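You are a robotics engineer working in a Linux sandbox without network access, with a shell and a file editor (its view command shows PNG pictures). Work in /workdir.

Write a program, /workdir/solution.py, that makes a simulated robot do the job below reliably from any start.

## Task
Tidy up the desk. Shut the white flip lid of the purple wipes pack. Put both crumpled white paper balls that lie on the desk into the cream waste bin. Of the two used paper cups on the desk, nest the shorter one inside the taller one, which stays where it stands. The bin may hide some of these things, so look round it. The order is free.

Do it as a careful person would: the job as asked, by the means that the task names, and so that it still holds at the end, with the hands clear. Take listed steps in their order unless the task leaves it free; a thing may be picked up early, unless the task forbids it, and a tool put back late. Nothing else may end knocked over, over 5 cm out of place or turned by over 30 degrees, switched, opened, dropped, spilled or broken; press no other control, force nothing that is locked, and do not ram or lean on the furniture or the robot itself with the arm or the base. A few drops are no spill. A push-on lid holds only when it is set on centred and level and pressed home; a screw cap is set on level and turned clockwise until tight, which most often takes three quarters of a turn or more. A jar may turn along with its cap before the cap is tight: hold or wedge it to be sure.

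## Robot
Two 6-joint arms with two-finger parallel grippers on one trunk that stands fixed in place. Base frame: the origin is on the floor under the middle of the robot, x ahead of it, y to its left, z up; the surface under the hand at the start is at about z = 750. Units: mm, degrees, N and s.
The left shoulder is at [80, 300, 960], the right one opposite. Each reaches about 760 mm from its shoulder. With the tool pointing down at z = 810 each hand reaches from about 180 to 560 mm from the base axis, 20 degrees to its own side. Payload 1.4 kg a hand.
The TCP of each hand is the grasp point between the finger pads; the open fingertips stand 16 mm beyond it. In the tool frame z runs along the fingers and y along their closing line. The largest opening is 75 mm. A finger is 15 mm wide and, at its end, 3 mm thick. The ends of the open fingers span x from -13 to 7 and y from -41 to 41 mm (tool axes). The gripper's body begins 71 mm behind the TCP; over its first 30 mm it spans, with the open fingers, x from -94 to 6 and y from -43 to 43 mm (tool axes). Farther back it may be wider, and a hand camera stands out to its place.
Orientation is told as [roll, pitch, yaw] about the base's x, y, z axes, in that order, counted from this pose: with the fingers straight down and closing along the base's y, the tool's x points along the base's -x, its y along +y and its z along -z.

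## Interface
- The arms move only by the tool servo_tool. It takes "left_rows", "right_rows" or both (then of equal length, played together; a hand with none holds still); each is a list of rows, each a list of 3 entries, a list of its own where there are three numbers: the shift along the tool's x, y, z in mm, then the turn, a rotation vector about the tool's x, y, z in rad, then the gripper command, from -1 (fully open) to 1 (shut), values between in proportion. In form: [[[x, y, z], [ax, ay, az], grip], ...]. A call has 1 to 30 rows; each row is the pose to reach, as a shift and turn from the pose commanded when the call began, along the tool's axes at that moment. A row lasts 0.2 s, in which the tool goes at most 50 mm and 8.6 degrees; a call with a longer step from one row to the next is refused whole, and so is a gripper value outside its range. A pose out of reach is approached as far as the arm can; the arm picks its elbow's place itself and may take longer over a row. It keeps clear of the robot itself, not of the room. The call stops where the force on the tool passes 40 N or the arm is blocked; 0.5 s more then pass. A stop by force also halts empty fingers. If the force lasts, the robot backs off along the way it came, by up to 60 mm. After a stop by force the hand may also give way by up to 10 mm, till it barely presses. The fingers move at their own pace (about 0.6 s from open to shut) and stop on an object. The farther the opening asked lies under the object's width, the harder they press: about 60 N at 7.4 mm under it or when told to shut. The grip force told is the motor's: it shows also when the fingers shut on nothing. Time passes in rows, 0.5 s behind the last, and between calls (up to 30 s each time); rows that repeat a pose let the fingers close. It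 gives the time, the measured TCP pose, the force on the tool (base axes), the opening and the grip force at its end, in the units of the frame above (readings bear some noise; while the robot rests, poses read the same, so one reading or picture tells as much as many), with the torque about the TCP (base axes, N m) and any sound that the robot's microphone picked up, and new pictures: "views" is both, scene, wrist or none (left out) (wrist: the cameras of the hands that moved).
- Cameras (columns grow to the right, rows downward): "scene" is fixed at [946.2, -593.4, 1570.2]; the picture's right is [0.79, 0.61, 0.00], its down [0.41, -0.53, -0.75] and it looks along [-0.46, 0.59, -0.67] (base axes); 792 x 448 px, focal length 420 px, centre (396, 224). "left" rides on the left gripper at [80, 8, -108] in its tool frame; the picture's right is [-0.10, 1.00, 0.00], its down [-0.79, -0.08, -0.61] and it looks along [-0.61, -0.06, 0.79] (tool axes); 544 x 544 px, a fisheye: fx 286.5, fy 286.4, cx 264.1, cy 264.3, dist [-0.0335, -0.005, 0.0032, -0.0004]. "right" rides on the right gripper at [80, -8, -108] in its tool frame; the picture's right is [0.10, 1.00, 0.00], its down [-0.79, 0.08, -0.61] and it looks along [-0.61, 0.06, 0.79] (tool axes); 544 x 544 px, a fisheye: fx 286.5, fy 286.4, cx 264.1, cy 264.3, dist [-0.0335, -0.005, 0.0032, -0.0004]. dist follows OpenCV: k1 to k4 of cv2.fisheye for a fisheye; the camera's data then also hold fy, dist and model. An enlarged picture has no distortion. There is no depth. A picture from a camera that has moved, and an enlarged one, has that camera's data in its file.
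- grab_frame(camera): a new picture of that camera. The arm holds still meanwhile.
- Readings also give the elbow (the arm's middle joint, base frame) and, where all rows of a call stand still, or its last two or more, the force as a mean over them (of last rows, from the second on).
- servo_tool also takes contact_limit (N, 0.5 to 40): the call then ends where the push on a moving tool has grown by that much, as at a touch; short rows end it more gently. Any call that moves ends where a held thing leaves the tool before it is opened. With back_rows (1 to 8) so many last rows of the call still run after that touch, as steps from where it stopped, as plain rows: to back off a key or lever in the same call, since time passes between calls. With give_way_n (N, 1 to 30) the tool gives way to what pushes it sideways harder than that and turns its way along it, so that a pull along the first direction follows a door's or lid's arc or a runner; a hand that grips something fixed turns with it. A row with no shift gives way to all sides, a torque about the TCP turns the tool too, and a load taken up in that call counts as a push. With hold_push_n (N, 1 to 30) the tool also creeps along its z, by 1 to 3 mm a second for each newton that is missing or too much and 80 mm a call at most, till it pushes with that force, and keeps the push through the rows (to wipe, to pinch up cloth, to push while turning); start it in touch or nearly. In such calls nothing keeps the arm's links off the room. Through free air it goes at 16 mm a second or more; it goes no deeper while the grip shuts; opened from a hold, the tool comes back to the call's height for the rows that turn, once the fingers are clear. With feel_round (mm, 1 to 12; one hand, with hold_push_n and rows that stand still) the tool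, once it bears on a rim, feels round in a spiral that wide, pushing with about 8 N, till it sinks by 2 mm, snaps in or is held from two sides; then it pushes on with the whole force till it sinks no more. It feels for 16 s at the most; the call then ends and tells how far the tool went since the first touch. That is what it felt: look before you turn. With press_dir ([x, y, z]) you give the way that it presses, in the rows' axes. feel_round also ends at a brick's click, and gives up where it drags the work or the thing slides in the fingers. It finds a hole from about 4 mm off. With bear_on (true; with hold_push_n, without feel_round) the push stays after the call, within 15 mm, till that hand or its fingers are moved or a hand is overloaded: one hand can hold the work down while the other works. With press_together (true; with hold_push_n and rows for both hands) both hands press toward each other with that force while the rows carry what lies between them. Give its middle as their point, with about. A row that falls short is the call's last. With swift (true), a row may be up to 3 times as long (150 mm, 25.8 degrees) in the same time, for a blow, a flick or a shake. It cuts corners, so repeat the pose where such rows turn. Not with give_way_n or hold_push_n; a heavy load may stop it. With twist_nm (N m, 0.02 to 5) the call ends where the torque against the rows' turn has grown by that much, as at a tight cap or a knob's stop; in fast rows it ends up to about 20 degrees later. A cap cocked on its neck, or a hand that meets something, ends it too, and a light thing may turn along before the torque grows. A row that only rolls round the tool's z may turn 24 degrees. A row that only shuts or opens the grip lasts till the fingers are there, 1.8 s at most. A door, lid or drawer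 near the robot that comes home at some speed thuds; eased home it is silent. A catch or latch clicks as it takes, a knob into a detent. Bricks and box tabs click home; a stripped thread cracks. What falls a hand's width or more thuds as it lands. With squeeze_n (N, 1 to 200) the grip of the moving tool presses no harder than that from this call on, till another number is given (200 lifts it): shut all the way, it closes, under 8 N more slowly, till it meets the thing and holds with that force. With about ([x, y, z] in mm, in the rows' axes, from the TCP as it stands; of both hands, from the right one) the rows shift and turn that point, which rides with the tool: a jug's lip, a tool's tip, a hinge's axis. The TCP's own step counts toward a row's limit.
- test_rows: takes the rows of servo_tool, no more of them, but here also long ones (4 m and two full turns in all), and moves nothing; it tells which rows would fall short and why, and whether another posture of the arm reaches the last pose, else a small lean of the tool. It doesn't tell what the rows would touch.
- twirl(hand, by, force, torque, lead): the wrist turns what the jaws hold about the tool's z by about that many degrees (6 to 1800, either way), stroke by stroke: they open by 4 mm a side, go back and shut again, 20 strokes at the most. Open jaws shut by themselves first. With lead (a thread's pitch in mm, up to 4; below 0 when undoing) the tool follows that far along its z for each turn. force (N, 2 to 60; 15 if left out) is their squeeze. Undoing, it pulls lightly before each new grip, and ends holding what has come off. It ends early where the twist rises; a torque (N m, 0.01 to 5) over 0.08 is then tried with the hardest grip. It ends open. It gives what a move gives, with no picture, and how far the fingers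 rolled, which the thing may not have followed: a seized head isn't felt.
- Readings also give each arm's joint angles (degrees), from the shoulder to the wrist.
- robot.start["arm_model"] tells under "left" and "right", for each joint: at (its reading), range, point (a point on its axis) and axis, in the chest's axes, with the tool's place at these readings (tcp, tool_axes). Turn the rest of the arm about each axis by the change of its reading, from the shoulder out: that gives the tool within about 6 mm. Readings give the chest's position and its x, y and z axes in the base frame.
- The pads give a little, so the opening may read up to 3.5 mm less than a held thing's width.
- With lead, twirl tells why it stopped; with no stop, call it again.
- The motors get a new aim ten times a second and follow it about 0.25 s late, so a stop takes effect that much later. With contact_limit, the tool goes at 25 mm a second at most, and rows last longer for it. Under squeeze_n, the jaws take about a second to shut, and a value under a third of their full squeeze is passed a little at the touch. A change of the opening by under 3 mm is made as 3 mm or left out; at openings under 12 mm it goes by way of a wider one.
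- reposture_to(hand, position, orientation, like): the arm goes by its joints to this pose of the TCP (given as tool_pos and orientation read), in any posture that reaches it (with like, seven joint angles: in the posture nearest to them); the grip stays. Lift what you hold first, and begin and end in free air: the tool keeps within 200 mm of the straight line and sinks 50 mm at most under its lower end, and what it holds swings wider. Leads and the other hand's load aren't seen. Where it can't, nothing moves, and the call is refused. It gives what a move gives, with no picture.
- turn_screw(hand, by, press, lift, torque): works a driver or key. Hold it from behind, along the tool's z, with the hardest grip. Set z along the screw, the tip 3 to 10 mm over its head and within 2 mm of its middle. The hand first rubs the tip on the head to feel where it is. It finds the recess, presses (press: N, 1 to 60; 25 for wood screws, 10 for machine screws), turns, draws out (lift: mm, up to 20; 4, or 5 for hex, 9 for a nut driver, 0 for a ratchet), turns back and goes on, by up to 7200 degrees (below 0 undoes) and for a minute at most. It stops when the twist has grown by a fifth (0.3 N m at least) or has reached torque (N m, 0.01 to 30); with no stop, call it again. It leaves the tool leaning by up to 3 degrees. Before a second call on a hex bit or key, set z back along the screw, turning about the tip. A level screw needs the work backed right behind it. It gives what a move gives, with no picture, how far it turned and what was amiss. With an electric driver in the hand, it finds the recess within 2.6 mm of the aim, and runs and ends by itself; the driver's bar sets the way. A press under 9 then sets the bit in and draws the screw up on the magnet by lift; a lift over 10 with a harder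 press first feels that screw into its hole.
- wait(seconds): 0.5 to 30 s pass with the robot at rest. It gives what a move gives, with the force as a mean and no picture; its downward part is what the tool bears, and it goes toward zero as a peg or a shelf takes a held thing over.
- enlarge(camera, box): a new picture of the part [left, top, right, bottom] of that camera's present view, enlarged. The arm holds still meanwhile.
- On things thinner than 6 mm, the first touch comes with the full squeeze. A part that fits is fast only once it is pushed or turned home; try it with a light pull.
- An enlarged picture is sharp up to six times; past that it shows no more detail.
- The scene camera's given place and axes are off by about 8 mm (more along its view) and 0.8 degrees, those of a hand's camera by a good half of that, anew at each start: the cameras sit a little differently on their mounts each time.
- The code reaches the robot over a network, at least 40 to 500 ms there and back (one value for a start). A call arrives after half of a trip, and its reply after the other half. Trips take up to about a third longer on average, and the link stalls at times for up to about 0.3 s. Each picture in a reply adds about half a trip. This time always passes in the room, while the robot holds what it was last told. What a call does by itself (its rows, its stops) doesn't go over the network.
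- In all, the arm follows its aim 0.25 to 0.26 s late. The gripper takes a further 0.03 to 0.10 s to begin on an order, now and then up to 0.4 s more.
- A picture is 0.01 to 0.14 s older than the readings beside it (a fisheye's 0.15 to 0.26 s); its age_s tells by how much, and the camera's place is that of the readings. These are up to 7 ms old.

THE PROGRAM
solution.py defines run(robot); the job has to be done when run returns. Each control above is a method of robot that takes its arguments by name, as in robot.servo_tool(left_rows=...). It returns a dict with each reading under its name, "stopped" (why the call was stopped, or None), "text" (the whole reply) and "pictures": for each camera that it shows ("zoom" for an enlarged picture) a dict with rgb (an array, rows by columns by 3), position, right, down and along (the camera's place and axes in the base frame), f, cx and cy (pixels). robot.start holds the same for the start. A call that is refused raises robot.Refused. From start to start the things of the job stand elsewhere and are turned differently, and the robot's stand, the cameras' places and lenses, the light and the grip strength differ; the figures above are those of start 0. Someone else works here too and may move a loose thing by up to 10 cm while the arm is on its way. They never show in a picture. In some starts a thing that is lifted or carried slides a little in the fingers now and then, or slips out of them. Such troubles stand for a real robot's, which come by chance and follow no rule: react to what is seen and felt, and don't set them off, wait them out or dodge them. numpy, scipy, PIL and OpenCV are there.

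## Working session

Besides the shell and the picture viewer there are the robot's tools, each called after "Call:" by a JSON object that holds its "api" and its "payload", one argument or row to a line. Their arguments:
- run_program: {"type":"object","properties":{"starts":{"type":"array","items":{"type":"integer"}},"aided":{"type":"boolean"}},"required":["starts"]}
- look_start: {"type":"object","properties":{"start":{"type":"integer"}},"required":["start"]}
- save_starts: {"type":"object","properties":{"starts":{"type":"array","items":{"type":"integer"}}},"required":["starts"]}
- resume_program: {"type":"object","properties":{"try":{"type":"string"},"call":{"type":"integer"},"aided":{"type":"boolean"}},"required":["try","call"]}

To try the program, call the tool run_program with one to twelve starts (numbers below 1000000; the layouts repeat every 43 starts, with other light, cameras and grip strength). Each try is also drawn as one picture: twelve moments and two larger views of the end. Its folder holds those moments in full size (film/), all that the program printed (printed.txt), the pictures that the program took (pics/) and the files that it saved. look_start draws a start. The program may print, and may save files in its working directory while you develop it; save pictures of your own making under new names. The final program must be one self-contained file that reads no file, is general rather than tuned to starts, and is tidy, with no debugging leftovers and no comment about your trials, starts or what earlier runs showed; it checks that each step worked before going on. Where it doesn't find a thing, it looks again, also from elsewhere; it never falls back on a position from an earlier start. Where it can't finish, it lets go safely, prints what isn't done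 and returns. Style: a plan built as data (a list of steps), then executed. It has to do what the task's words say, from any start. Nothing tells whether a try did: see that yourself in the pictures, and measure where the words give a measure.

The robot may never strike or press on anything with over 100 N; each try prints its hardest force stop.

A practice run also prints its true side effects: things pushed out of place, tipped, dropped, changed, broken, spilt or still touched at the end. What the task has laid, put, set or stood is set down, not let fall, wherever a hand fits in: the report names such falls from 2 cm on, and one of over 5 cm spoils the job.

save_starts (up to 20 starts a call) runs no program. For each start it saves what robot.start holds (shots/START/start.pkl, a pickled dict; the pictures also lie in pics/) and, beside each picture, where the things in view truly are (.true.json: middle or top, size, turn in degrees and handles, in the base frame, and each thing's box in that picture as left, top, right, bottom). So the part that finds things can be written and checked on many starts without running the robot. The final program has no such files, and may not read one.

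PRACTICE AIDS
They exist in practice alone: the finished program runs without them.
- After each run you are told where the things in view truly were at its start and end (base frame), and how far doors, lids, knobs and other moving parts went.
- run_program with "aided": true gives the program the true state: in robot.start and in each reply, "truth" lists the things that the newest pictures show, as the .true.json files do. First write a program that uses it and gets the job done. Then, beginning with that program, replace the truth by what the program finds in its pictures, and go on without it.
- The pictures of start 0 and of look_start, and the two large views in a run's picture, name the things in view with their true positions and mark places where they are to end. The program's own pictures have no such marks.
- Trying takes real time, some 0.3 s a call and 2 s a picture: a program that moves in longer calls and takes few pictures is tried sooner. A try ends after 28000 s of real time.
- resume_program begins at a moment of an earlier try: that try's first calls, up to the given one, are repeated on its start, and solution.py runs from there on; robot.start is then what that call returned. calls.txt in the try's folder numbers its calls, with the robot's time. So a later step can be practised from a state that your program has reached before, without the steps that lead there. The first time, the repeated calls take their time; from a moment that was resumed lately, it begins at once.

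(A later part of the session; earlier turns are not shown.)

View /workdir/dev/a.png

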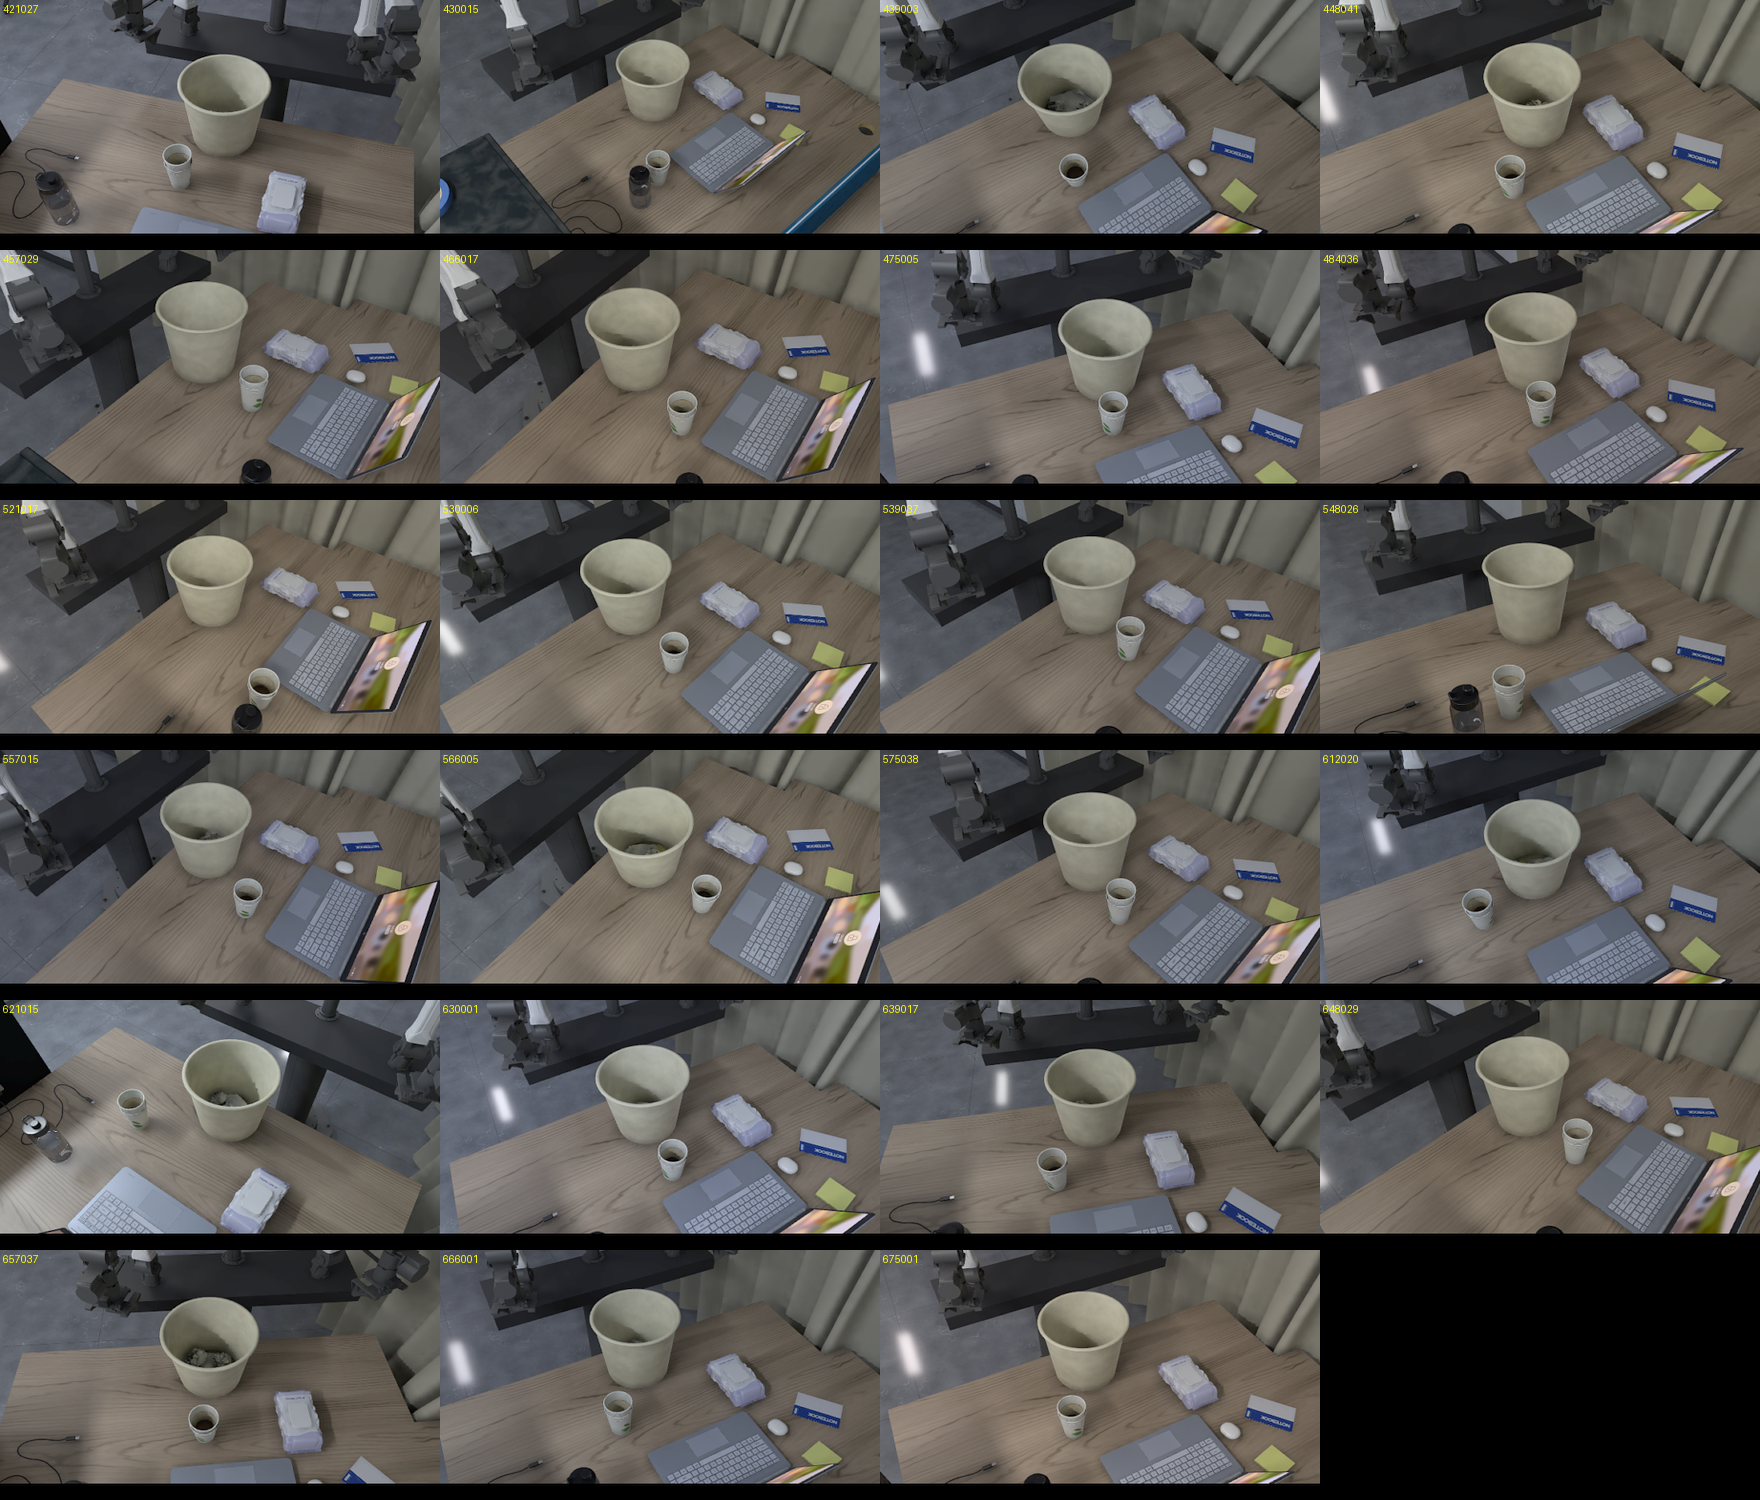

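View /workdir/runs/067_start621015/film.png

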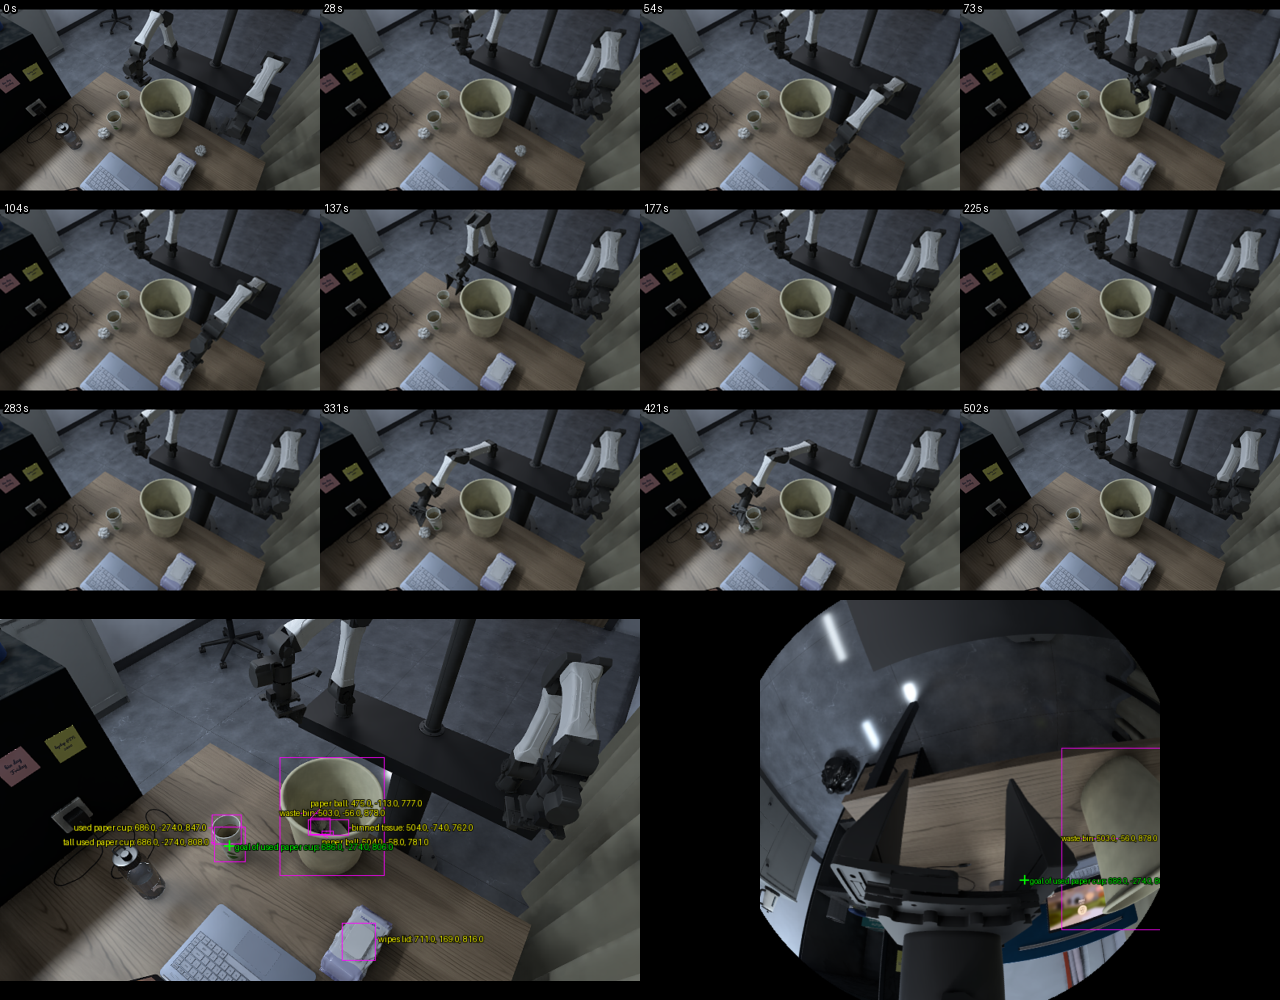

